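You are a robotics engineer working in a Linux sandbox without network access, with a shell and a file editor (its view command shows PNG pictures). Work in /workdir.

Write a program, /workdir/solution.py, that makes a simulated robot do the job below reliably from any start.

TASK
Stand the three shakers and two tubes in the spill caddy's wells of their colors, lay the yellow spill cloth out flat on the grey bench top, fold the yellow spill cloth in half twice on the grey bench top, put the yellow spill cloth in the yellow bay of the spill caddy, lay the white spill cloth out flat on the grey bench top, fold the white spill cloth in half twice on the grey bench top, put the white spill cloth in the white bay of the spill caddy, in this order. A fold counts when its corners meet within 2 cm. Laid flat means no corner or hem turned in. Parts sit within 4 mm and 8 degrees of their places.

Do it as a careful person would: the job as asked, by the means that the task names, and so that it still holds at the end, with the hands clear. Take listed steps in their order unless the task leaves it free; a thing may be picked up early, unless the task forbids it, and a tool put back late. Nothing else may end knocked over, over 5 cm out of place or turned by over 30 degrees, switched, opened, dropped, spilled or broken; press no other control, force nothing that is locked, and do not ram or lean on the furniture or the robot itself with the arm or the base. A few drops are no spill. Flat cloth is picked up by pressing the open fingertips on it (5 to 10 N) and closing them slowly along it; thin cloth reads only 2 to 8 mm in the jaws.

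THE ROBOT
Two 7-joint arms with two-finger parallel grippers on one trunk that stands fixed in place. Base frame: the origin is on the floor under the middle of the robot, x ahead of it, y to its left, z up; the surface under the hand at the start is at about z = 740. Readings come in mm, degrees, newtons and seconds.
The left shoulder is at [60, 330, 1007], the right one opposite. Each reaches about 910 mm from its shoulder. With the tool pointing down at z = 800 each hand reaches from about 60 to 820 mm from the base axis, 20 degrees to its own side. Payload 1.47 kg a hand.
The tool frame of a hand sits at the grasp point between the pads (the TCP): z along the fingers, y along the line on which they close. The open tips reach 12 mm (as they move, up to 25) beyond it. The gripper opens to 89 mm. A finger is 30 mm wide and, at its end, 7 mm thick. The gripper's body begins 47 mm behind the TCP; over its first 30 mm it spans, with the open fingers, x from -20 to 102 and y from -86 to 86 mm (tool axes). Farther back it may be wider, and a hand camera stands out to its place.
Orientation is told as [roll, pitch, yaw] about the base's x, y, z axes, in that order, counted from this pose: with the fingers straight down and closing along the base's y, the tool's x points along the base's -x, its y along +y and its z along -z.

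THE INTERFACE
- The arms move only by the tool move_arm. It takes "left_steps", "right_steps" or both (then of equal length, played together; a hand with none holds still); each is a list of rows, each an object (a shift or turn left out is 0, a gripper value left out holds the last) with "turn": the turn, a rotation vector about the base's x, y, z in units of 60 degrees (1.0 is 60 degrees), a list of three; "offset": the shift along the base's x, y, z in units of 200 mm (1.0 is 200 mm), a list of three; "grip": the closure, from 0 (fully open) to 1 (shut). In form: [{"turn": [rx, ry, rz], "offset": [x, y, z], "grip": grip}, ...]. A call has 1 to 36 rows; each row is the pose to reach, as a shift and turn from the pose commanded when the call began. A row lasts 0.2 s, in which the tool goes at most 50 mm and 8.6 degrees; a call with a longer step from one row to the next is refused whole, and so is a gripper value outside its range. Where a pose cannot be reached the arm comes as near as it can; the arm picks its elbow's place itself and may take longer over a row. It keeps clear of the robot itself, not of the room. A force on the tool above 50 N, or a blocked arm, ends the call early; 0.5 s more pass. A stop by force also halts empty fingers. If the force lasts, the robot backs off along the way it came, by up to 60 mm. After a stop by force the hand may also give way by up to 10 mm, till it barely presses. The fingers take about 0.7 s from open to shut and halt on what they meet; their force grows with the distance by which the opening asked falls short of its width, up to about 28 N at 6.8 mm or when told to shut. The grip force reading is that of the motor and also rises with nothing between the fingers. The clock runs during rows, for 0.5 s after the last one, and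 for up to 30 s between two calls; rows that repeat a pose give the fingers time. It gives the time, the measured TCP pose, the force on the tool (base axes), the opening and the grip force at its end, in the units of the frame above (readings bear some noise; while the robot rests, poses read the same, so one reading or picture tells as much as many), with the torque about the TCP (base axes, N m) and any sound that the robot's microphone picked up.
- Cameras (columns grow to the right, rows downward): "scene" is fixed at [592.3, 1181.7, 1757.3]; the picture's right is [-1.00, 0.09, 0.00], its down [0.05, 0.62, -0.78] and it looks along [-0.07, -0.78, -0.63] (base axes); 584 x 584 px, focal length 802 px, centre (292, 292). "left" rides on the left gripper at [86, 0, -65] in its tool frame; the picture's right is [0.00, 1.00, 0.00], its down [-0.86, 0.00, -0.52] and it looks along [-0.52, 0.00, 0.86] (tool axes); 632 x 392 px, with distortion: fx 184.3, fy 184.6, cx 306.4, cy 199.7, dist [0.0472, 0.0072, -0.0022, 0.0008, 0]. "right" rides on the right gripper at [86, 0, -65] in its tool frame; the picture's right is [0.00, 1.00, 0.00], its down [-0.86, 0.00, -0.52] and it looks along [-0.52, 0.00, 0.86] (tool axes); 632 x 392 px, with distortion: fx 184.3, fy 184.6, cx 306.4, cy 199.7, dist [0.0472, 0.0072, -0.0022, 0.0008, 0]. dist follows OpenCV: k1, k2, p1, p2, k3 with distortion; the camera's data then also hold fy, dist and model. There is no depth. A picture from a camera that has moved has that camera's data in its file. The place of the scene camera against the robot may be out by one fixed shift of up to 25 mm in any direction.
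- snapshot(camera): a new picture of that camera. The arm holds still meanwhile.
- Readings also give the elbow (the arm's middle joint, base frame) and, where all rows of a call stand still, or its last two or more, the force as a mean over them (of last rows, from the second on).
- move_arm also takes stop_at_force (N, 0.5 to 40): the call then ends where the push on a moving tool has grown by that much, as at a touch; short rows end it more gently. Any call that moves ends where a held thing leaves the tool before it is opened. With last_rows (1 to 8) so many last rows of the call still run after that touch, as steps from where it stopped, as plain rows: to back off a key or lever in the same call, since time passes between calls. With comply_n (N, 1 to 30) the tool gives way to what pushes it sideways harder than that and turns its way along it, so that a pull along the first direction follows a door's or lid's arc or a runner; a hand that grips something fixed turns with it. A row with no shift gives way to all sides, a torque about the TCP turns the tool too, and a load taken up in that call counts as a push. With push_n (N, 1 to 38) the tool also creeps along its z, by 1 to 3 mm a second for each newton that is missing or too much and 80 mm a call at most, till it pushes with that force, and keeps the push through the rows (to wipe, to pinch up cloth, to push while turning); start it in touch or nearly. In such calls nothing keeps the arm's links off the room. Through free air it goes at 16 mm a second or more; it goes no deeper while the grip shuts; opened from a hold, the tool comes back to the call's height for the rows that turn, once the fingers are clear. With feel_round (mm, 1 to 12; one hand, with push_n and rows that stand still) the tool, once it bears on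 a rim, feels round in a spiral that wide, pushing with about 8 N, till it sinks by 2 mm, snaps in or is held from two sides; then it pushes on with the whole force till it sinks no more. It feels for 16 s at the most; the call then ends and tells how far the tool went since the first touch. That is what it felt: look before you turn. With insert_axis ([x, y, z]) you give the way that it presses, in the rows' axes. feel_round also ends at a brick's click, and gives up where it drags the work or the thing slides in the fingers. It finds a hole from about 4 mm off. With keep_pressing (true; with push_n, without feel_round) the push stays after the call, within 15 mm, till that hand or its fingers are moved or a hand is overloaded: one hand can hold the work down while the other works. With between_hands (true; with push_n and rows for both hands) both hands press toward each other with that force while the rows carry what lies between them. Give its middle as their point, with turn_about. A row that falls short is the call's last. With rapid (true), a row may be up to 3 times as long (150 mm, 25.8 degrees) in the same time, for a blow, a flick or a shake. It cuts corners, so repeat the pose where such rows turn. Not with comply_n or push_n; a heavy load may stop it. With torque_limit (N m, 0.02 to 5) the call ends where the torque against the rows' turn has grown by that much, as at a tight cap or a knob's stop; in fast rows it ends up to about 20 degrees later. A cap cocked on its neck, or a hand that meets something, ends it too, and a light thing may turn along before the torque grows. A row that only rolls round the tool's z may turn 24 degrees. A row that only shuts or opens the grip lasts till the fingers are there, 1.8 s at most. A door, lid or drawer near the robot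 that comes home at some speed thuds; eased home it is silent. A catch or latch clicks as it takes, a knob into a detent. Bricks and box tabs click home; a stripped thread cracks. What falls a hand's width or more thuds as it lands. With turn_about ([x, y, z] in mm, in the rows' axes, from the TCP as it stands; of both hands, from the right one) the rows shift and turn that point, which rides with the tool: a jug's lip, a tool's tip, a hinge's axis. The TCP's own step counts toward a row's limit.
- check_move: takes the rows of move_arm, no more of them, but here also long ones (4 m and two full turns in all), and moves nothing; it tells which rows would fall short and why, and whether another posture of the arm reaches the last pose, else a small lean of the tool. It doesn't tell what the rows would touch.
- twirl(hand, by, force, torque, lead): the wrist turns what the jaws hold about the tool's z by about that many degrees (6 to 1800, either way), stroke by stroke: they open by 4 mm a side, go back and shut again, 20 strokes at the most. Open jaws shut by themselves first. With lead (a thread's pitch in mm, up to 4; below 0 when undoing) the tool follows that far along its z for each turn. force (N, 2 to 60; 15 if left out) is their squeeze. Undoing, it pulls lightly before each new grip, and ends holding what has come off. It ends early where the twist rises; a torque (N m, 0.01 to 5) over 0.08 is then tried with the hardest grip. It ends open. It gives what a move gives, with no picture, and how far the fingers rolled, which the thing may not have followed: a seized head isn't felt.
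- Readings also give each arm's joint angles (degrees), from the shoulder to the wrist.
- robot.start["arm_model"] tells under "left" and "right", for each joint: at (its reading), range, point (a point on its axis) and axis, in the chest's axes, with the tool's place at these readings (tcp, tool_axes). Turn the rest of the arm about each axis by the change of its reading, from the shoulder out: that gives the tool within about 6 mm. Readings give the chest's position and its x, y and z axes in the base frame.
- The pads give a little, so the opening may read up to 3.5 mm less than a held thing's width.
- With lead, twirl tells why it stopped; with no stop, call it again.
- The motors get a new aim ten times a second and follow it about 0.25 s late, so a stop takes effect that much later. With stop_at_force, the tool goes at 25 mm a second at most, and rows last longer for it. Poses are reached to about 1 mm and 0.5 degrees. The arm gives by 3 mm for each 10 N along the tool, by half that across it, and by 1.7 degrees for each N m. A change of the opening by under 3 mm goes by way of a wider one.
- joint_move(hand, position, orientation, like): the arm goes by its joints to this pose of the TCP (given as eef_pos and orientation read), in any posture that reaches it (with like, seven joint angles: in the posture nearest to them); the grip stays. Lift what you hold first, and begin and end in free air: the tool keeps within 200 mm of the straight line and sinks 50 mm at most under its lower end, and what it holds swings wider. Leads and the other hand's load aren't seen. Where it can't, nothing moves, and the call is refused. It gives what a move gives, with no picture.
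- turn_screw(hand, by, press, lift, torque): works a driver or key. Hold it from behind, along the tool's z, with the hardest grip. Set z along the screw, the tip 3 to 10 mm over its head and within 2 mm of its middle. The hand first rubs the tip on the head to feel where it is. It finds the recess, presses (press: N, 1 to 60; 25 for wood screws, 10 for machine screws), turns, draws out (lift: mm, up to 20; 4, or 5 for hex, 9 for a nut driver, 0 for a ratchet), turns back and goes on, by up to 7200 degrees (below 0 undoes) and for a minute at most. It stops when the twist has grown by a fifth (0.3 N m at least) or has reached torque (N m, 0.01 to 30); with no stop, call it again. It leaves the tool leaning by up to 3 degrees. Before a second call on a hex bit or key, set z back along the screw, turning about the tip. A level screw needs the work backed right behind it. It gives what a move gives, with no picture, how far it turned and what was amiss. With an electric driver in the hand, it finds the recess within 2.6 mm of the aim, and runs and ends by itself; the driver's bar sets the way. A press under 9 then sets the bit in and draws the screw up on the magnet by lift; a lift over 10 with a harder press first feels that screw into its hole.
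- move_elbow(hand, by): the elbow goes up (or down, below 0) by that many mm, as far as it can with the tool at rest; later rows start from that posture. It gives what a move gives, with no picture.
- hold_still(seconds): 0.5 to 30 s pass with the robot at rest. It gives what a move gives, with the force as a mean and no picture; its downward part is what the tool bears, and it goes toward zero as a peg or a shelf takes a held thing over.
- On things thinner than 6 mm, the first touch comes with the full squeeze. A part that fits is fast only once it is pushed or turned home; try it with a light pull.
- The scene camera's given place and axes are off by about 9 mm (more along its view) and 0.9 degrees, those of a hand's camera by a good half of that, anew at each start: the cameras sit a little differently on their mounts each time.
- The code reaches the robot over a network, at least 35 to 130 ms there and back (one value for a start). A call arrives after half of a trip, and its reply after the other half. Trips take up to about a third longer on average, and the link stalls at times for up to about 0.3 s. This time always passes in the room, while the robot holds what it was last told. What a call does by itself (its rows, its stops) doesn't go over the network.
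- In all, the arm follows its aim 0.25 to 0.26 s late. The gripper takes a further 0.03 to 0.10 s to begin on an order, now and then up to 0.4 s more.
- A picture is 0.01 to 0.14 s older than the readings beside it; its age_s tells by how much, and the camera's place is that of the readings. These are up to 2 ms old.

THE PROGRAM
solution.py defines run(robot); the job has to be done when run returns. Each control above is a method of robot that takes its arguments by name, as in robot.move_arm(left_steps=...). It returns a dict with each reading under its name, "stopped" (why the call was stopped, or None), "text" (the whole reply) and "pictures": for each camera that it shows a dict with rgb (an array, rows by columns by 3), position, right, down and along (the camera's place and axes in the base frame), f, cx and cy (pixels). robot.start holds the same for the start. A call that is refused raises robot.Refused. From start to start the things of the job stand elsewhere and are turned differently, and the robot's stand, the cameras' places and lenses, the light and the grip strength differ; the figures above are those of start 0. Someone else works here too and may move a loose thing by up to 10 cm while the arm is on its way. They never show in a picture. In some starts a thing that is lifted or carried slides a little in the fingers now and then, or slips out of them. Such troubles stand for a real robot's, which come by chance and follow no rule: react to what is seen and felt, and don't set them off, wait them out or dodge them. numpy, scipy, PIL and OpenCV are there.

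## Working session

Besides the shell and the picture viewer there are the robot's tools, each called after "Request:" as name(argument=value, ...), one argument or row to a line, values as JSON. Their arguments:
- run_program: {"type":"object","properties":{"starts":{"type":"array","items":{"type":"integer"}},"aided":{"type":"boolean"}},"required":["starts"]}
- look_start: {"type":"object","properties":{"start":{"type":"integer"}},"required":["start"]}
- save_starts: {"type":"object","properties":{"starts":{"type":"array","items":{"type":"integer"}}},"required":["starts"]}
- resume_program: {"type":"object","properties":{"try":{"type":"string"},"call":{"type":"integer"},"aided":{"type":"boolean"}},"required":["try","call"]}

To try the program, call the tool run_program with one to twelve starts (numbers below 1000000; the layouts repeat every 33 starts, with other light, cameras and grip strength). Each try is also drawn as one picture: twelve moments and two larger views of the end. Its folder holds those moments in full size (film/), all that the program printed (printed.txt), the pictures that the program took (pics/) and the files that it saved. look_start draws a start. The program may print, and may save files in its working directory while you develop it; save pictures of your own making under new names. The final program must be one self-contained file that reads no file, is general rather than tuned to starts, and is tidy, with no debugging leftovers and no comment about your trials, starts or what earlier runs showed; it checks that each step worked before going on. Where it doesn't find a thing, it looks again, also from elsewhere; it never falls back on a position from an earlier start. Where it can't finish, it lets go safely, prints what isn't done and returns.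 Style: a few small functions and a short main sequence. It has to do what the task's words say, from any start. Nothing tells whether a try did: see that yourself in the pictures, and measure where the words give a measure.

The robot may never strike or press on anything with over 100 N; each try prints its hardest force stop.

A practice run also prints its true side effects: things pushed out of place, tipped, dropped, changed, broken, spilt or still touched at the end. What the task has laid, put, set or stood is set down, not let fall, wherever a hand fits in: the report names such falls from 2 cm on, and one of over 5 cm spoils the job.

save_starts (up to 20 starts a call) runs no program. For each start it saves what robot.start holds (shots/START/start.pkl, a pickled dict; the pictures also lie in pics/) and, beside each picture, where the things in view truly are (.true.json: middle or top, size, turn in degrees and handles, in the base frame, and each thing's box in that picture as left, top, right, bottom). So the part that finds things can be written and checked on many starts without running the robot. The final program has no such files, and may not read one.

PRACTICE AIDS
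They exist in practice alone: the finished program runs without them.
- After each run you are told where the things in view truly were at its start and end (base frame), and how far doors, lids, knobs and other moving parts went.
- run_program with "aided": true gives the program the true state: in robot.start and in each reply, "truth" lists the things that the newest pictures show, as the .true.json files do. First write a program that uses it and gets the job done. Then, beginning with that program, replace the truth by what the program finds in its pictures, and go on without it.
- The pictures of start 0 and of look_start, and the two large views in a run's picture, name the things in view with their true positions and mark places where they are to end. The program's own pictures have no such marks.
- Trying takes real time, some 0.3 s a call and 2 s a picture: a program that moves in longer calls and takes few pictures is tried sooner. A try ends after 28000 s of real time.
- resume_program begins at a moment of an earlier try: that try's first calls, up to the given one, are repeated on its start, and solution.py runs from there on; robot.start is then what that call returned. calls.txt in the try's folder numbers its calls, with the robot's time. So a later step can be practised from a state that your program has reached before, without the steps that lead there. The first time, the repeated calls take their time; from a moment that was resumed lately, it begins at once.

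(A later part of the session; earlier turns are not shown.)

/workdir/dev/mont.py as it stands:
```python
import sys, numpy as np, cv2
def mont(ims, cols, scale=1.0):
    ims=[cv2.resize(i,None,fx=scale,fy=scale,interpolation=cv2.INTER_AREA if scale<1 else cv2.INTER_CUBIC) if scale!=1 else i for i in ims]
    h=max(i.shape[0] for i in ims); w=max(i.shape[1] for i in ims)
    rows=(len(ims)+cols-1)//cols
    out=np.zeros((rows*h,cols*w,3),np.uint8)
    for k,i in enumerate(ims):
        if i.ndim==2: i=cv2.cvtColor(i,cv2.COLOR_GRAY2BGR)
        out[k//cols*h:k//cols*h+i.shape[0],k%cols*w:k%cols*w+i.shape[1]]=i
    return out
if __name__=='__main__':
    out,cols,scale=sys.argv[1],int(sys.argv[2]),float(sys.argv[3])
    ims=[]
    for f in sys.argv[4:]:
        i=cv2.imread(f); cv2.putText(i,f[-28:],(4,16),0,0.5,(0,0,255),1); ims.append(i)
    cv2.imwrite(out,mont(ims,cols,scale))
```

Request:
run_program(
  starts=[0,33,66,99],
)

```text
start 0: the program ran to its end; ended at 183 s after 82 calls; force stops 0; side effects: none; picture: runs/009_start0/film.png
truly, at the start (base frame, mm): spill caddy middle [436.0, -390.0, 756.0], turned 107.0 degrees; orange acid neutralizer shaker middle [503.0, -135.0, 787.0], turned -74.0 degrees; blue base neutralizer shaker middle [532.0, -62.0, 787.0], turned 178.0 degrees; purple absorbent shaker middle [808.0, 47.0, 787.0], turned 160.0 degrees; black waste bag tube middle [732.0, 16.0, 780.0], turned -96.0 degrees; green test strip tube middle [744.0, 136.0, 780.0], turned 138.0 degrees; yellow spill cloth middle [726.0, 347.0, 759.0]; grey bench top top [599.0, -98.0, 740.0], turned -90.0 degrees; yellow bay of the spill caddy top [531.0, -392.0, 744.0], turned 107.0 degrees; white spill cloth middle [512.0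, 419.0, 760.0]; white bay of the spill caddy top [358.0, -444.0, 744.0], turned 107.0 degrees
truly, at the end (base frame, mm): spill caddy middle [436.0, -390.0, 756.0], turned 107.0 degrees; orange acid neutralizer shaker middle [503.0, -135.0, 787.0], turned -74.0 degrees; blue base neutralizer shaker middle [532.0, -62.0, 787.0], turned 178.0 degrees; purple absorbent shaker middle [808.0, 47.0, 787.0], turned 160.0 degrees; black waste bag tube middle [732.0, 16.0, 780.0], turned -96.0 degrees; green test strip tube middle [744.0, 136.0, 780.0], turned 138.0 degrees; yellow spill cloth middle [415.0, 157.0, 752.0]; grey bench top top [599.0, -98.0, 740.0], turned -90.0 degrees; yellow bay of the spill caddy top [531.0, -392.0, 744.0], turned 107.0 degrees; white spill cloth middle [512.0, 419.0, 760.0]; white bay of the spill caddy top [358.0, -444.0, 744.0], turned 107.0 degrees
, 0.3, 5.3] open 49.8 gf 0.4
[61 t=138.8 rt=300] down right [284.2, 150.9, 769.2, 34.6, 0.1, 0.3] F [0.9, 0.6, 0.5] open 49.8 gf 0.3
[62 t=141.4 rt=310] pinch left [488.8, 217.1, 770.0, 170.9, 0.2, 0.1] F [0.2, -1.8, 8.0] open 7.3 gf 23.8
[62 t=141.4 rt=310] pinch right [287.2, 152.9, 769.5, 34.2, 0.4, 0.4] F [0.1, -0.1, 7.6] open 7.3 gf 25.4
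  TEXT right hand out of reach, approached as far as the arm can: row 14 (row 14: joint 7 at its end (1 is at the shoulder); short by 13.0 mm and 2.0 degrees)
  SHORT {'left': [-32.0, -16.0, -55.0, -28.0, -0.0, -0.0], 'right': [-103.0, 26.0, -63.0, -18.0, -0.0, -1.0]}
  TEXT right hand out of reach, approached as far as the arm can: row 1 (row 1: joint 7 at its end (1 is at the shoulder); short by 31.0 mm and 4.0 degrees)
  SHORT {'left': [-23.0, -14.0, -42.0, -21.0, 0.0, -0.0], 'right': [-102.0, 29.0, -62.0, -18.0, -0.0, -1.0]}
  TEXT right hand out of reach, approached as far as the arm can: row 1 (row 1: joint 7 at its end (1 is at the shoulder); short by 31.0 mm and 4.0 degrees)
  SHORT {'left': [-19.0, -14.0, -31.0, -16.0, 0.0, 0.0], 'right': [-102.0, 33.0, -62.0, -18.0, -0.0, -1.0]}
  TEXT right hand out of reach, approached as far as the arm can: row 1 (row 1: joint 7 at its end (1 is at the shoulder); short by 30.0 mm and 4.0 degrees)
  SHORT {'left': [-14.0, -14.0, -23.0, -12.0, -0.0, -0.0], 'right': [-102.0, 37.0, -62.0, -18.0, -0.0, -1.0]}
taut at 239 1.3 5.7 5.1
  TEXT right hand out of reach, approached as far as the arm can: row 1 (row 1: joint 7 at its end (1 is at the shoulder); short by 24.0 mm and 3.0 degrees)
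  SHORT {'left': [248.0, -8.0, 261.0, -10.0, -0.0, -0.0], 'right': [153.0, 33.0, 228.0, -18.0, -0.0, -0.0]}
  TEXT right hand out of reach, approached as far as the arm can: row 1 (row 1: joint 7 at its end (1 is at the shoulder); short by 14.0 mm and 0.0 degrees)
  SHORT {'left': [1.0, 1.0, -73.0, 0.0, 0.0, -0.0], 'right': [0.0, -1.0, -88.0, 0.0, 0.0, 0.0]}
[72 t=159.1 rt=353] it4 side 161 [(668, 291, 130, 0), (630, 356, 51, 11), (528, 294, 99, 4), (492, 149, 137, 1), (502, 44, 40, 6)]
[75 t=165.6 rt=362] down left [552.3, 267.9, 771.7, 132.5, 0.1, -0.1] F [1.1, -0.4, 4.9] open 46.4 gf 0.7
[76 t=168.7 rt=372] pinch left [552.1, 266.8, 773.7, 132.3, 0.4, -0.3] F [-1.4, 1.0, 7.6] open 3.5 gf 27.7
[77 t=172.3 rt=381] hang left [602.3, 170.8, 1137.1, 180.0, -0.4, 0.1] F [-0.3, -0.1, -0.3] open 2.7 gf 27.8
[82 t=182.6 rt=404] it5 side 171 [(430, 276, 86, 5), (240, 146, 33, 10), (568, 107, 45, 19)]

start 33: the program ran to its end; ended at 172 s after 71 calls; force stops 0; side effects: none; picture: runs/009_start33/film.png
truly, at the start (base frame, mm): spill caddy middle [436.0, -389.0, 756.0], turned 107.0 degrees; orange acid neutralizer shaker middle [503.0, -135.0, 787.0], turned -74.0 degrees; blue base neutralizer shaker middle [532.0, -61.0, 787.0], turned 178.0 degrees; purple absorbent shaker middle [808.0, 47.0, 787.0], turned 160.0 degrees; black waste bag tube middle [732.0, 16.0, 780.0], turned -96.0 degrees; green test strip tube middle [744.0, 136.0, 780.0], turned 138.0 degrees; yellow spill cloth middle [725.0, 347.0, 759.0]; grey bench top top [599.0, -98.0, 740.0], turned -90.0 degrees; yellow bay of the spill caddy top [531.0, -392.0, 744.0], turned 107.0 degrees; white spill cloth middle [512.0, 419.0, 760.0]; white bay of the spill caddy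 top [359.0, -444.0, 744.0], turned 107.0 degrees
truly, at the end (base frame, mm): spill caddy middle [436.0, -389.0, 756.0], turned 107.0 degrees; orange acid neutralizer shaker middle [503.0, -135.0, 787.0], turned -74.0 degrees; blue base neutralizer shaker middle [532.0, -61.0, 787.0], turned 178.0 degrees; purple absorbent shaker middle [808.0, 47.0, 787.0], turned 160.0 degrees; black waste bag tube middle [732.0, 16.0, 780.0], turned -96.0 degrees; green test strip tube middle [744.0, 136.0, 780.0], turned 138.0 degrees; yellow spill cloth middle [443.0, 184.0, 753.0]; grey bench top top [599.0, -98.0, 740.0], turned -90.0 degrees; yellow bay of the spill caddy top [531.0, -392.0, 744.0], turned 107.0 degrees; white spill cloth middle [512.0, 419.0, 760.0]; white bay of the spill caddy top [359.0, -444.0, 744.0], turned 107.0 degrees
rees)
  SHORT {'left': [-30.0, -16.0, -42.0, -22.0, -0.0, -0.0], 'right': [-114.0, 29.0, -67.0, -16.0, -0.0, -1.0]}
  TEXT right hand out of reach, approached as far as the arm can: row 1 (row 1: joint 7 at its end (1 is at the shoulder); short by 34.0 mm and 4.0 degrees)
  SHORT {'left': [-22.0, -16.0, -31.0, -17.0, -0.0, -0.0], 'right': [-114.0, 33.0, -67.0, -16.0, -0.0, -1.0]}
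  TEXT right hand out of reach, approached as far as the arm can: row 1 (row 1: joint 7 at its end (1 is at the shoulder); short by 34.0 mm and 4.0 degrees)
  SHORT {'left': [-17.0, -14.0, -24.0, -13.0, -0.0, -0.0], 'right': [-114.0, 37.0, -67.0, -16.0, -0.0, -1.0]}
  TEXT right hand out of reach, approached as far as the arm can: row 1 (row 1: joint 7 at its end (1 is at the shoulder); short by 35.0 mm and 4.0 degrees)
  SHORT {'left': [-13.0, -15.0, -18.0, -9.0, -0.0, -0.0], 'right': [-114.0, 41.0, -66.0, -16.0, -0.0, -0.0]}
taut at 232 1.7000000000000002 7.1 6.2
  TEXT right hand out of reach, approached as far as the arm can: row 1 (row 1: joint 7 at its end (1 is at the shoulder); short by 25.0 mm and 3.0 degrees)
  SHORT {'left': [250.0, -9.0, 266.0, -8.0, -0.0, -0.0], 'right': [141.0, 37.0, 224.0, -16.0, -0.0, -0.0]}
  TEXT right hand out of reach, approached as far as the arm can: row 1 (row 1: joint 7 at its end (1 is at the shoulder); short by 13.0 mm and 0.0 degrees)
  SHORT {'left': [-1.0, -0.0, -71.0, 0.0, 0.0, 0.0], 'right': [-0.0, -0.0, -85.0, -1.0, -0.0, 0.0]}
[49 t=107.6 rt=255] it3 side 99 [(663, 351, 101, 1), (614, 361, 108, 1), (562, 250, 118, 1), (667, 266, 131, 0)]
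[52 t=114.9 rt=265] down left [639.7, 325.1, 774.2, 42.5, 0.3, -0.0] F [0.1, -0.3, 8.3] open 47.7 gf 3.2
[53 t=121.7 rt=287] pinch left [639.6, 325.4, 777.7, 42.4, 0.5, 0.2] F [1.6, -1.6, 7.6] open 7.1 gf 8.1
[54 t=127.4 rt=303] hang left [597.7, 171.3, 1135.3, 180.2, 0.3, -0.2] F [0.3, 0.4, -0.1] open 5.9 gf 4.1
  SHORT {'left': [-9.0, 4.0, -13.0, 1.0, -2.0, -0.0]}
[59 t=138.2 rt=333] it4 side 143 [(478, 203, 85, 3), (232, 208, 120, 3), (236, 178, 98, 6), (283, 163, 161, 1), (410, 121, 95, 2)]
[63 t=146.8 rt=344] down left [443.6, 194.9, 770.1, 12.0, -0.2, -0.4] F [-1.0, 0.2, 5.8] open 46.3 gf 1.2
[64 t=153.6 rt=368] pinch left [444.7, 193.5, 771.9, 12.3, -0.0, -0.4] F [1.2, -0.9, 6.9] open 7.4 gf 10.6
[66 t=161.1 rt=388] hang left [600.7, 169.7, 1139.4, 180.0, -0.2, 0.1] F [0.3, 0.0, 0.1] open 5.0 gf 6.2
[71 t=171.6 rt=411] it5 side 167 [(521, 259, 136, 0), (266, 168, 35, 12), (604, 186, 86, 2)]

start 66: the program ran to its end; ended at 149 s after 72 calls; force stops 0; side effects: none; picture: runs/009_start66/film.png
truly, at the start (base frame, mm): spill caddy middle [436.0, -389.0, 756.0], turned 107.0 degrees; orange acid neutralizer shaker middle [503.0, -135.0, 787.0], turned -74.0 degrees; blue base neutralizer shaker middle [532.0, -61.0, 787.0], turned 178.0 degrees; purple absorbent shaker middle [808.0, 47.0, 787.0], turned 160.0 degrees; black waste bag tube middle [732.0, 16.0, 780.0], turned -96.0 degrees; green test strip tube middle [744.0, 136.0, 780.0], turned 138.0 degrees; yellow spill cloth middle [725.0, 347.0, 759.0]; grey bench top top [599.0, -98.0, 740.0], turned -90.0 degrees; yellow bay of the spill caddy top [531.0, -392.0, 744.0], turned 107.0 degrees; white spill cloth middle [512.0, 419.0, 760.0]; white bay of the spill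 caddy top [359.0, -444.0, 744.0], turned 107.0 degrees
truly, at the end (base frame, mm): spill caddy middle [436.0, -389.0, 756.0], turned 107.0 degrees; orange acid neutralizer shaker middle [503.0, -135.0, 787.0], turned -74.0 degrees; blue base neutralizer shaker middle [532.0, -61.0, 787.0], turned 178.0 degrees; purple absorbent shaker middle [808.0, 47.0, 787.0], turned 160.0 degrees; black waste bag tube middle [732.0, 16.0, 780.0], turned -96.0 degrees; green test strip tube middle [744.0, 136.0, 780.0], turned 138.0 degrees; yellow spill cloth middle [621.0, 187.0, 751.0]; grey bench top top [599.0, -98.0, 740.0], turned -90.0 degrees; yellow bay of the spill caddy top [531.0, -392.0, 744.0], turned 107.0 degrees; white spill cloth middle [512.0, 419.0, 760.0]; white bay of the spill caddy top [359.0, -444.0, 744.0], turned 107.0 degrees
.0 degrees)
  SHORT {'left': [5.0, -3.0, -29.0, -0.0, -0.0, 0.0], 'right': [4.0, -6.0, -35.0, -1.0, 0.0, -1.0]}
  TEXT right hand out of reach, approached as far as the arm can: row 1 (row 1: the arm is stretched; short by 33.0 mm and 1.0 degrees)
  SHORT {'left': [-1.0, -2.0, -0.0, -0.0, -0.0, 0.0], 'right': [3.0, 0.0, -33.0, -1.0, 0.0, -0.0]}
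taut at 229 2.75 7.8 4.7
  TEXT right hand out of reach, approached as far as the arm can: row 2 (row 2: the arm is stretched; short by 14.0 mm and 0.0 degrees)
  SHORT {'left': [275.0, 4.0, 249.0, 0.0, 0.0, 0.0], 'right': [264.0, -6.0, 246.0, -0.0, 0.0, -1.0]}
  TEXT right hand out of reach, approached as far as the arm can: row 1 (row 1: the arm is stretched; short by 18.0 mm and 0.0 degrees)
  SHORT {'left': [0.0, -0.0, -73.0, 0.0, 0.0, 0.0], 'right': [0.0, 0.0, -90.0, 0.0, 0.0, 0.0]}
[61 t=126.6 rt=308] it4 side 162 [(671, 296, 86, 2), (600, 308, 153, 0), (582, 307, 102, 2), (561, 50, 87, 4), (669, 30, 80, 3)]
[64 t=134.8 rt=320] down left [642.5, 276.8, 770.4, 272.8, -0.1, 0.2] F [0.2, -0.4, 2.9] open 50.6 gf 0.2
[64 t=134.8 rt=320] down right [641.6, 50.2, 768.5, -272.6, -0.2, -0.1] F [0.1, -0.2, 1.0] open 50.2 gf 0.6
[65 t=137.1 rt=329] pinch left [645.4, 276.4, 772.9, 272.7, 0.1, -0.1] F [1.4, -0.4, 7.9] open 9.6 gf 22.5
[65 t=137.1 rt=329] pinch right [641.8, 51.0, 768.8, -272.5, 0.0, 0.3] F [-1.2, 0.4, 6.6] open 17.6 gf 24.1
  TEXT right hand out of reach, approached as far as the arm can: row 10 (row 10: the arm is stretched; short by 10.0 mm and 0.0 degrees)
  SHORT {'left': [3.0, -0.0, -33.0, 1.0, -0.0, 0.0], 'right': [7.0, -4.0, -41.0, -1.0, -0.0, -1.0]}
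  TEXT right hand out of reach, approached as far as the arm can: row 1 (row 1: the arm is stretched; short by 10.0 mm and 0.0 degrees)
  SHORT {'left': [1.0, -2.0, -16.0, 0.0, -0.0, 0.0], 'right': [3.0, -0.0, -31.0, -1.0, -0.0, -0.0]}
taut at 236 1.25 8.6 16.9
  TEXT right hand out of reach, approached as far as the arm can: row 2 (row 2: the arm is stretched; short by 14.0 mm and 0.0 degrees)
  SHORT {'left': [276.0, 1.0, 243.0, 0.0, 0.0, -0.0], 'right': [265.0, -5.0, 250.0, -1.0, 0.0, -0.0]}
  TEXT right hand out of reach, approached as far as the arm can: row 1 (row 1: the arm is stretched; short by 17.0 mm and 0.0 degrees)
  SHORT {'left': [-1.0, 0.0, -70.0, 0.0, 0.0, 0.0], 'right': [-0.0, 0.0, -88.0, 0.0, 0.0, -0.0]}
[72 t=149.0 rt=360] it5 side 160 [(668, 296, 135, 0), (630, 333, 129, 0), (586, 326, 105, 2), (570, 64, 111, 2), (664, 35, 85, 4)]

start 99: the program ran to its end; ended at 190 s after 93 calls; force stops 0; side effects: none; picture: runs/009_start99/film.png
truly, at the start (base frame, mm): spill caddy middle [436.0, -390.0, 756.0], turned 107.0 degrees; orange acid neutralizer shaker middle [503.0, -135.0, 787.0], turned -74.0 degrees; blue base neutralizer shaker middle [532.0, -62.0, 787.0], turned 178.0 degrees; purple absorbent shaker middle [808.0, 47.0, 787.0], turned 160.0 degrees; black waste bag tube middle [732.0, 16.0, 780.0], turned -96.0 degrees; green test strip tube middle [744.0, 136.0, 780.0], turned 138.0 degrees; yellow spill cloth middle [726.0, 347.0, 759.0]; grey bench top top [599.0, -98.0, 740.0], turned -90.0 degrees; yellow bay of the spill caddy top [531.0, -392.0, 744.0], turned 107.0 degrees; white spill cloth middle [512.0, 419.0, 760.0]; white bay of the spill caddy top [358.0, -444.0, 744.0], turned 107.0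 degrees
truly, at the end (base frame, mm): spill caddy middle [436.0, -390.0, 756.0], turned 107.0 degrees; orange acid neutralizer shaker middle [503.0, -135.0, 787.0], turned -74.0 degrees; blue base neutralizer shaker middle [532.0, -62.0, 787.0], turned 178.0 degrees; purple absorbent shaker middle [808.0, 47.0, 787.0], turned 160.0 degrees; black waste bag tube middle [732.0, 16.0, 780.0], turned -96.0 degrees; green test strip tube middle [744.0, 136.0, 780.0], turned 138.0 degrees; yellow spill cloth middle [409.0, 171.0, 757.0]; grey bench top top [599.0, -98.0, 740.0], turned -90.0 degrees; yellow bay of the spill caddy top [531.0, -392.0, 744.0], turned 107.0 degrees; white spill cloth middle [512.0, 419.0, 760.0]; white bay of the spill caddy top [358.0, -444.0, 744.0], turned 107.0 degrees
eft': [-4.0, -14.0, -11.0, -3.0, -0.0, -0.0], 'right': [-72.0, 43.0, -67.0, -23.0, 1.0, -0.0]}
  TEXT right hand out of reach, approached as far as the arm can: row 1 (row 1: joint 7 at its end (1 is at the shoulder); short by 28.0 mm and 6.0 degrees)
  SHORT {'left': [-4.0, -13.0, -9.0, -2.0, -0.0, -0.0], 'right': [-72.0, 47.0, -67.0, -23.0, 1.0, -0.0]}
  TEXT right hand out of reach, approached as far as the arm can: row 1 (row 1: joint 7 at its end (1 is at the shoulder); short by 27.0 mm and 6.0 degrees)
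  SHORT {'left': [-3.0, -12.0, -7.0, -2.0, -0.0, -0.0], 'right': [-72.0, 51.0, -67.0, -23.0, 1.0, -0.0]}
  TEXT right hand out of reach, approached as far as the arm can: row 1 (row 1: joint 7 at its end (1 is at the shoulder); short by 28.0 mm and 6.0 degrees)
  SHORT {'left': [-2.0, -13.0, -5.0, -1.0, -0.0, -0.0], 'right': [-72.0, 55.0, -67.0, -23.0, 1.0, -0.0]}
  TEXT right hand out of reach, approached as far as the arm can: row 1 (row 1: joint 7 at its end (1 is at the shoulder); short by 30.0 mm and 6.0 degrees)
  SHORT {'left': [-1.0, -12.0, -4.0, -1.0, -0.0, -0.0], 'right': [-72.0, 59.0, -67.0, -23.0, 1.0, -0.0]}
  TEXT right hand out of reach, approached as far as the arm can: row 1 (row 1: joint 7 at its end (1 is at the shoulder); short by 29.0 mm and 6.0 degrees)
  SHORT {'left': [-1.0, -12.0, -2.0, -1.0, -0.0, -0.0], 'right': [-72.0, 63.0, -67.0, -23.0, 1.0, -0.0]}
taut at 283 -0.7 0.1 3.4
  TEXT right hand out of reach, approached as far as the arm can: row 1 (row 1: joint 7 at its end (1 is at the shoulder); short by 23.0 mm and 5.0 degrees)
  SHORT {'left': [260.0, -7.0, 276.0, -1.0, 0.0, 0.0], 'right': [183.0, 58.0, 223.0, -23.0, 1.0, -0.0]}
  TEXT right hand out of reach, approached as far as the arm can: row 1 (row 1: joint 7 at its end (1 is at the shoulder); short by 14.0 mm and 0.0 degrees)
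  SHORT {'left': [0.0, 0.0, -72.0, 0.0, 0.0, 0.0], 'right': [-0.0, -1.0, -86.0, 0.0, 0.0, 0.0]}
[81 t=157.3 rt=363] it4 side 134 [(634, 65, 87, 5), (600, 100, 141, 0), (514, 151, 168, 2), (442, 65, 107, 2), (487, 8, 120, 3)]
[85 t=166.0 rt=375] down left [599.3, 56.9, 771.2, 11.9, -0.2, 0.3] F [-1.1, 0.0, 7.2] open 46.6 gf 0.9
[86 t=172.6 rt=401] pinch left [599.8, 56.6, 772.3, 12.0, 0.4, 0.1] F [0.5, 0.5, 6.8] open 6.5 gf 11.0
[88 t=179.9 rt=423] hang left [600.0, 170.7, 1140.1, 180.0, -0.2, 0.1] F [-1.0, 0.1, -0.2] open 4.5 gf 27.9
[93 t=190.3 rt=445] it5 side 141 [(411, 214, 137, 1), (296, 230, 91, 6), (278, 170, 83, 3), (570, 180, 55, 17)]
```

```bash
cd /workdir; head -qn1 runs/009_start*/printed.txt; grep -h " side " runs/009_start{0,66}/printed.txt | cut -c1-200; python3 dev/mont.py dev/view/a.png 7 0.55 runs/009_start*/o_*.png
```

```text
variant 0 1797910460.1658134
variant 1 1797910461.3271146
variant 2 1797910460.550168
variant 3 1797910460.4886663
[3 t=6.8 rt=8] first side 152 [(730, 457, 63, 13), (697, 408, 165, 0), (618, 343, 93, 3), (781, 220, 95, 2)]
[13 t=31.6 rt=65] it0 side 193 [(592, 203, 92, 2), (252, 170, 100, 2), (304, 112, 134, 0), (522, 109, 132, 1)]
[35 t=71.9 rt=173] it1 side 173 [(484, 272, 87, 2), (471, 117, 145, 0), (513, 72, 153, 0), (638, -44, 91, 0), (655, -14, 128, 1)]
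[45 t=98.5 rt=228] it2 side 195 [(615, 160, 90, 1), (260, 161, 84, 3), (314, 110, 134, 1)]
[57 t=128.1 rt=288] it3 side 192 [(510, 243, 126, 2), (253, 162, 77, 4), (609, 116, 90, 4)]
[72 t=159.1 rt=353] it4 side 161 [(668, 291, 130, 0), (630, 356, 51, 11), (528, 294, 99, 4), (492, 149, 137, 1), (502, 44, 40, 6)]
[82 t=182.6 rt=404] it5 side 171 [(430, 276, 86, 5), (240, 146, 33, 10), (568, 107, 45, 19)]
[3 t=6.7 rt=8] first side 153 [(726, 457, 60, 15), (698, 373, 177, 101), (616, 341, 94, 3), (782, 220, 95, 2)]
[13 t=26.2 rt=53] it0 side 204 [(585, 177, 91, 4), (451, 303, 100, 4), (243, 167, 78, 6), (476, 54, 91, 3)]
[27 t=52.4 rt=129] it1 side 151 [(656, 216, 134, 0), (599, 269, 79, 5), (584, -37, 87, 3)]
[39 t=82.8 rt=200] it2 side 161 [(667, 294, 97, 1), (597, 335, 102, 1), (567, 324, 99, 3), (564, 76, 137, 1), (605, 47, 151, 0), (649, 42, 90, 0)]
[50 t=106.4 rt=262] it3 side 164 [(672, 277, 109, 0), (596, 304, 154, 0), (572, 303, 107, 1), (559, 54, 98, 5), (660, 19, 82, 4)]
[61 t=126.6 rt=308] it4 side 162 [(671, 296, 86, 2), (600, 308, 153, 0), (582, 307, 102, 2), (561, 50, 87, 4), (669, 30, 80, 3)]
[72 t=149.0 rt=360] it5 side 160 [(668, 296, 135, 0), (630, 333, 129, 0), (586, 326, 105, 2), (570, 64, 111, 2), (664, 35, 85, 4)]
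```

View /workdir/dev/view/a.png

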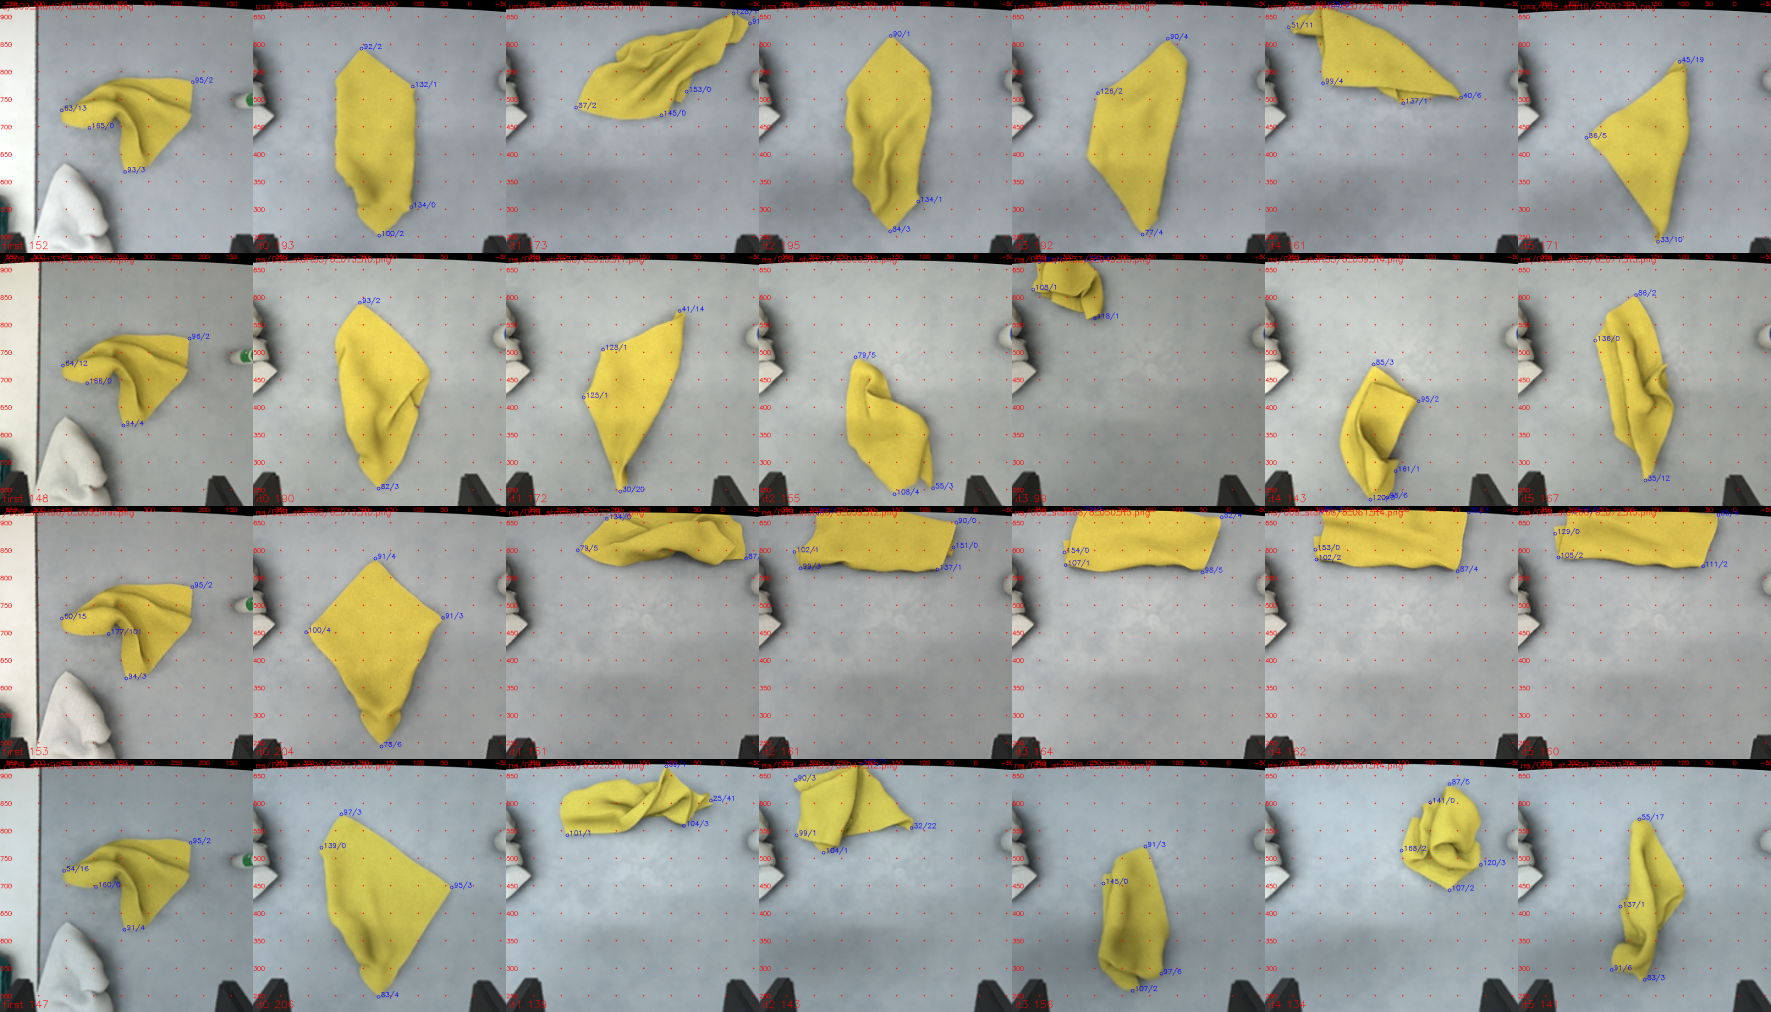

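```bash
cd /workdir
mkdir -p dev/parts; cat > dev/parts/10_core.py <<'E'
"""Stock the spill caddy: stand the bottles in their wells, then flatten, fold and stow both cloths.

A hand pose is [x, y, z, turn, lean_x, lean_y] in mm and degrees: `turn` is the compass direction of
the hand's camera side, and `lean` is the way and angle by which the fingers point off straight down.
"""
import itertools
import math

import cv2
import numpy as np
from scipy import ndimage, optimize
from scipy.spatial.transform import Rotation

LEFT, RIGHT = "left", "right"
HANDS = (LEFT, RIGHT)
SIDE = {LEFT: 1.0, RIGHT: -1.0}
BENCH = 740.0
TIP = 24.5                  # the nearly shut fingertips reach this far beyond the TCP
FULL_OPEN = 88.6
TRAVEL = 990.0              # TCP height at which a hand, or a bottle in it, clears everything


class Trouble(Exception):
    """A step did not work out."""


# ---------------------------------------------------------------- geometry

def unit(v):
    return np.asarray(v, float) / max(np.linalg.norm(v), 1e-9)


def perp(v):
    return np.array([-v[1], v[0]])


def heading(v):
    return math.degrees(math.atan2(v[1], v[0]))


def towards(degrees):
    return np.array([math.cos(math.radians(degrees)), math.sin(math.radians(degrees))])


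def wrap(degrees):
    return (degrees + 180.0) % 360.0 - 180.0


def gap(a, b):
    return float(np.linalg.norm(np.asarray(a)[:2] - np.asarray(b)[:2]))


def pose(xy, z, turn, lean=(0.0, 0.0)):
    return np.array([xy[0], xy[1], z, turn, lean[0], lean[1]], float)


def raised(p, dz):
    return p + [0, 0, dz, 0, 0, 0]


def at_height(p, z):
    return raised(p, z - p[2])


def tool_axes(p):
    c, s = towards(p[3])
    lean = Rotation.from_rotvec([p[5], -p[4], 0.0], degrees=True).as_matrix()
    return lean @ np.array([[c, s, 0.0], [s, -c, 0.0], [0.0, 0.0, -1.0]])


# ---------------------------------------------------------------- the arms

UPPER_ARM, FOREARM, WRIST_OFFSET, WRIST_TO_TCP = 297.7, 351.2, 76.0, 247.0


def shoulder(hand):
    return np.array([60.0, 330.0 * SIDE[hand], 1007.0])


def bearing(hand, xy):
    return heading(np.asarray(xy)[:2] - shoulder(hand)[:2])


def wrist_turn(hand, xy, direction):
    """The value of `turn` for that direction which lies within the wrist's range at xy."""
    return bearing(hand, xy) + wrap(direction - bearing(hand, xy))


def slack(hand, p):
    """How far (roughly in mm) a pose is from the arm's limits with the elbow up; below 0 is out of reach."""
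    axes, base = tool_axes(p), shoulder(hand)
    z, up = axes[:, 2], np.array([0.0, 0.0, 1.0])
    forearm = np.array([*towards(bearing(hand, p)), 0.0])
    for _ in range(3):
        radial = unit(forearm - (forearm @ z) * z)
        span = p[:3] - WRIST_TO_TCP * z - WRIST_OFFSET * radial - base
        length, along = np.linalg.norm(span), unit(span)
        cosine = (FOREARM ** 2 + length ** 2 - UPPER_ARM ** 2) / (2 * FOREARM * length)
        droop = math.acos(np.clip(cosine, -1, 1)) + math.atan2(77.5, 342.5) * -1
        forearm = math.cos(droop) * along - math.sin(droop) * unit(up - (up @ along) * along)
    roll = math.degrees(math.atan2(np.cross(axes[:, 0], radial) @ z, axes[:, 0] @ radial))
    nominal = p[3] - bearing(hand, p)
    roll = nominal + wrap(roll - nominal)
    bend = math.degrees(math.acos(np.clip(forearm @ z, -1, 1)))
    return min(UPPER_ARM + FOREARM - 4 - length, length - 170, 2 * (163 - abs(roll)), 3 * (bend - 14))


def way_slack(hand, poses):
    """The least slack along straight moves through the poses."""
    halves = [(a + b) / 2 for a, b in zip(poses, poses[1:])]
    return min(slack(hand, p) for p in [*poses, *halves])


def closure(opening):
    return float(np.clip(1 - opening / FULL_OPEN, 0, 1))


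class Rig:
    """The robot, with its latest readings and the corrections found for its hand cameras."""

    def __init__(self, robot):
        self.robot = robot
        self.pose = {hand: pose((0, 0), 0, -150.0 * SIDE[hand]) for hand in HANDS}
        self.mount = {hand: np.zeros(6) for hand in HANDS}
        self.note(robot.start)

    def note(self, reply):
        self.reply = reply
        for hand in HANDS:
            axes = Rotation.from_euler("xyz", reply[hand + "_orientation"], degrees=True).as_matrix() * [-1, 1, -1]
            lean = unit(axes[:2, 2]) * math.degrees(math.acos(np.clip(-axes[2, 2], -1, 1)))
            upright = tool_axes(pose((0, 0), 0, 0, lean)).T @ axes[:, 0]
            turn = self.pose[hand][3] + wrap(-heading(upright) - self.pose[hand][3])
            self.pose[hand] = np.array([*reply[hand + "_eef_pos"], turn, *lean])

    def opening(self, hand):
        return self.reply[hand + "_opening"]

    def force(self, hand):
        return np.array(self.reply[hand + "_contact_force"])

    def rows(self, hand, path, opening):
        start = self.pose[hand]
        back = tool_axes(start).T
        grip = {} if opening is None else {"grip": closure(opening)}
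        return [{"offset": ((p - start)[:3] / 200).tolist(),
                 "turn": (Rotation.from_matrix(tool_axes(p) @ back).as_rotvec(degrees=True) / 60).tolist(), **grip}
                for p in path]

    def move(self, ways, step=42.0, opening=None, settle=0, **options):
        """Moves hands together along straight legs ({hand: pose or poses}); tells whether they arrived."""
        ways = {hand: np.vstack([self.pose[hand], way]) for hand, way in ways.items()}
        legs = np.stack([np.diff(way, axis=0) for way in ways.values()])
        counts = np.maximum(np.linalg.norm(legs[..., :3], axis=2) / step, np.linalg.norm(legs[..., 3:], axis=2) / 7.5)
        marks = np.r_[0, np.cumsum(np.maximum(np.ceil(counts.max(axis=0)), 1))]
        ticks = np.arange(1, marks[-1] + 1 + settle)
        paths = {hand: np.stack([np.interp(ticks, marks, way[:, k]) for k in range(6)], 1) for hand, way in ways.items()}
        done = 0
        while done < len(ticks):
            swing = np.max([abs(path[done:, 3] - self.pose[hand][3]) for hand, path in paths.items()], axis=0)
            end = done + max(1, min(36, int(np.sum(np.maximum.accumulate(swing) < 170))))
            steps = {hand + "_steps": self.rows(hand, path[done:end], opening) for hand, path in paths.items()}
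            self.note(self.robot.move_arm(**steps, **options))
            if self.reply["stopped"] or any(
                    np.linalg.norm((self.pose[hand] - path[end - 1]) * [1, 1, 1, 3, 3, 3]) > 9 for hand, path in paths.items()):
                return False
            done = end
        return True

    def fingers(self, hands, openings, **options):
        rows = [{"grip": closure(opening)} for opening in openings]
        self.note(self.robot.move_arm(**{hand + "_steps": rows for hand in hands}, **options))

    def look(self, hand):
        return View(self.robot.snapshot(camera=hand)["pictures"][hand], hand, self.mount, self.opening(hand))


E
cat > dev/parts/20_view.py <<'E'
# ---------------------------------------------------------------- pictures

class View:
    """One picture of a hand camera."""

    def __init__(self, picture, hand, mount, opening=FULL_OPEN):
        self.picture, self.hand, self.mount, self.opening = picture, hand, mount, opening
        self.rgb = np.ascontiguousarray(picture["rgb"], np.uint8)

    def frame(self, mount=None):
        """The camera's place and axes, corrected for how it sits on its mount."""
        mount = self.mount[self.hand] if mount is None else mount
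        axes = np.stack([self.picture[k] for k in ("right", "down", "along")], 1)
        return self.picture["position"] + axes @ mount[:3], axes @ Rotation.from_rotvec(mount[3:], degrees=True).as_matrix()

    def pixels(self, points, mount=None):
        place, axes = self.frame(mount)
        local = (points - place) @ axes
        depth = np.maximum(local[..., 2], 1e-3)
        x, y = np.clip(local[..., 0] / depth, -4, 4), np.clip(local[..., 1] / depth, -4, 4)
        k1, k2, p1, p2, k3 = self.picture.get("dist", np.zeros(5))
        r2 = x * x + y * y
        radial = 1 + r2 * (k1 + r2 * (k2 + r2 * k3))
        u = x * radial + 2 * p1 * x * y + p2 * (r2 + 2 * x * x)
        v = y * radial + p1 * (r2 + 2 * y * y) + 2 * p2 * x * y
        f = self.picture["f"]
        return np.stack([f * u + self.picture["cx"], self.picture.get("fy", f) * v + self.picture["cy"]], -1)


def camera_over(hand, xy, height, turn, lean=20.0, aside=(0.0, 0.0)):
    """The hand pose that puts its camera at that height above xy."""
    p = pose((0, 0), 0, turn, lean * towards(turn))
    p[:3] = np.array([xy[0] + aside[0], xy[1] + aside[1], height]) - tool_axes(p) @ [86.0, 0.0, -65.0]
    return p


E
cat > dev/build.sh <<'E'
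#!/bin/sh
cd /workdir; cat dev/parts/*.py > dev/sol.py
E
chmod +x dev/build.sh; dev/build.sh
cat > dev/dbg.py <<'E'
"""wraps the robot for logging; redirects prints to log.txt"""
import sys,os,time,json,traceback,numpy as np
class Spy:
    def __init__(s,robot):
        s.r=robot; s.Refused=robot.Refused; s.start=robot.start; s.n=0; s.t=0; s.t0=time.time(); s.truth={}; s.quiet=False
        s.keep(robot.start)
        s.out=sys.stdout; sys.stdout=open('log.txt','w',buffering=1)
    def keep(s,r):
        for t in r.get('truth',[]): s.truth[t['name']]=t
    def __getattr__(s,name):
        def call(**kw):
            r=getattr(s.r,name)(**kw); s.n+=1; s.keep(r); s.t=r.get('t',s.t)
            if name=='snapshot': print(f'   #{s.n} snap',kw['camera']); return r
            hs=[h for h in ('left','right') if h+'_steps' in kw or kw.get('hand')==h]
            o={k:v for k,v in kw.items() if not k.endswith('_steps')}
            if 't' in r:
                print(f"   #{s.n} t={r['t']} rt={time.time()-s.t0:.0f}",name if name!='move_arm' else '',o or '',*[f"{h[0].upper()}{len(kw.get(h+'_steps',[]))} {r[h+'_eef_pos']} {r[h+'_orientation']} F{r[h+'_contact_force']} w{r[h+'_opening']} g{r[h+'_grip_force']} J{[round(j) for j in r[h+'_joint angles']]} E{[round(j) for j in r[h+'_elbow']]}" for h in hs])
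            for l in r['text'].split('\n'):
                if not l.startswith(('t:','left_','right_','chest','left joints','right joints')): print('   TEXT',l[:260])
            return r
        return call
def start_no(): return int(os.getcwd().split('start')[-1])
E
python3 - <<'E'
import sys; sys.path.insert(0,'dev')
from sol import *
# check the reach model against what the arm did
print(slack(RIGHT,pose((557.5,68),1075.3,-90)), slack(RIGHT,pose((607,50),1019,-90)), slack(LEFT,pose((503,383),1016,-180)))
for lean in (30,45,55,60,65): print(lean,slack(RIGHT,pose((898,-91),810,16,lean*towards(16))))
import pickle
d=pickle.load(open('shots/0/start.pkl','rb'))
class R: start=d
print(Rig(R).pose)
E
grep -h "stretched" -B3 runs/009_start66/printed.txt | head -12 | cut -c1-220
```

```text
1.2700682588902055 0.5181627849759707 -47.64474513247802
30 -37.523720384792455
45 -2.6058325805292952
55 8.450990858342266
60 9.920696801516783
65 -4.092377231188747
{'left': array([ 400.4,  232.3, 1066.2, -180. ,   -0. ,   -0. ]), 'right': array([ 446.4, -121.7, 1051.7,  180. ,   -0. ,   -0. ])}
[16 t=31.7 rt=60] down right [477.6, 86.3, 767.3, -214.0, 0.4, 0.1] F [0.4, -0.6, 1.3] open 50.2 gf 0.6
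[17 t=38.4 rt=88] pinch left [275.9, 177.5, 767.9, 141.6, 0.4, -0.0] F [0.6, 1.3, 7.2] open 7.3 gf 9.2
[17 t=38.4 rt=88] pinch right [479.7, 89.1, 767.9, -214.1, 0.6, 0.9] F [1.0, 1.1, 7.8] open 8.0 gf 24.4
  TEXT right hand out of reach, approached as far as the arm can: row 17 (row 17: the arm is stretched; short by 15.0 mm and 4.0 degrees)
  SHORT {'left': [-1.0, 2.0, -2.0, 0.0, -0.0, 0.0], 'right': [-11.0, -2.0, -18.0, 4.0, -1.0, -0.0]}
  TEXT right hand out of reach, approached as far as the arm can: row 1 (row 1: the arm is stretched; short by 18.0 mm and 4.0 degrees)
  SHORT {'left': [1.0, -1.0, -0.0, -0.0, 0.0, 0.0], 'right': [-10.0, 2.0, -16.0, 3.0, -1.0, -0.0]}
  TEXT right hand out of reach, approached as far as the arm can: row 1 (row 1: the arm is stretched; short by 19.0 mm and 3.0 degrees)
  SHORT {'left': [-0.0, -0.0, 0.0, -0.0, 0.0, -0.0], 'right': [-10.0, 5.0, -14.0, 3.0, -1.0, -0.0]}
  TEXT right hand out of reach, approached as far as the arm can: row 1 (row 1: the arm is stretched; short by 17.0 mm and 2.0 degrees)
  SHORT {'left': [0.0, -0.0, 0.0, -0.0, 0.0, -0.0], 'right': [-9.0, 7.0, -12.0, 2.0, -0.0, -0.0]}
  TEXT right hand out of reach, approached as far as the arm can: row 1 (row 1: the arm is stretched; short by 11.0 mm and 1.0 degrees)
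```

```bash
cd /workdir; cat > solution.py <<'E'
import sys; sys.path.insert(0,'/workdir/dev')
from sol import *
from dbg import *
def best(hand,xy,h,turns,leans=(20,30,40,50)):
    for back in (0,30,60,100,150):
        for l in leans:
            for t in turns:
                b=bearing(hand,xy); p=camera_over(hand,xy,h,b+t,l,-back*towards(b))
                if slack(hand,p)>10: return p
def run(robot):
    s=Spy(robot); g=Rig(s); T=s.truth
    g.move({LEFT:pose((480,260),1080,0,(18,0)),RIGHT:pose((480,-260),1080,0,(18,0))},settle=1)
    g.look(LEFT); g.look(RIGHT)
    g.move({LEFT:pose((380,420),1050,0,(10,0)),RIGHT:pose((500,-30),1060,10,(25,5))},settle=1)
    g.look(LEFT); g.look(RIGHT)
    c=np.array(T['spill caddy']['centre'][:2]); u=towards(T['spill caddy']['yaw'])
    w=c+u*60
    for t,l,h in ((0,20,1020),(100,0,1000),(-100,0,1000),(0,20,960)):
        p=best(RIGHT,w,h,(t,t*.7,t*.4),(l,l+10,l+20,l+30))
        if p is not None: g.move({RIGHT:p},settle=1); g.look(RIGHT)
    g.move({RIGHT:at_height(g.pose[RIGHT],TRAVEL)})
    for n,t in T.items():
        if 'shaker' in n or 'tube' in n:
            p=best(RIGHT,t['centre'],1010,(0,))
            if p is not None: g.move({RIGHT:p},settle=1); g.look(RIGHT)
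E
```

```text
(no output)
```

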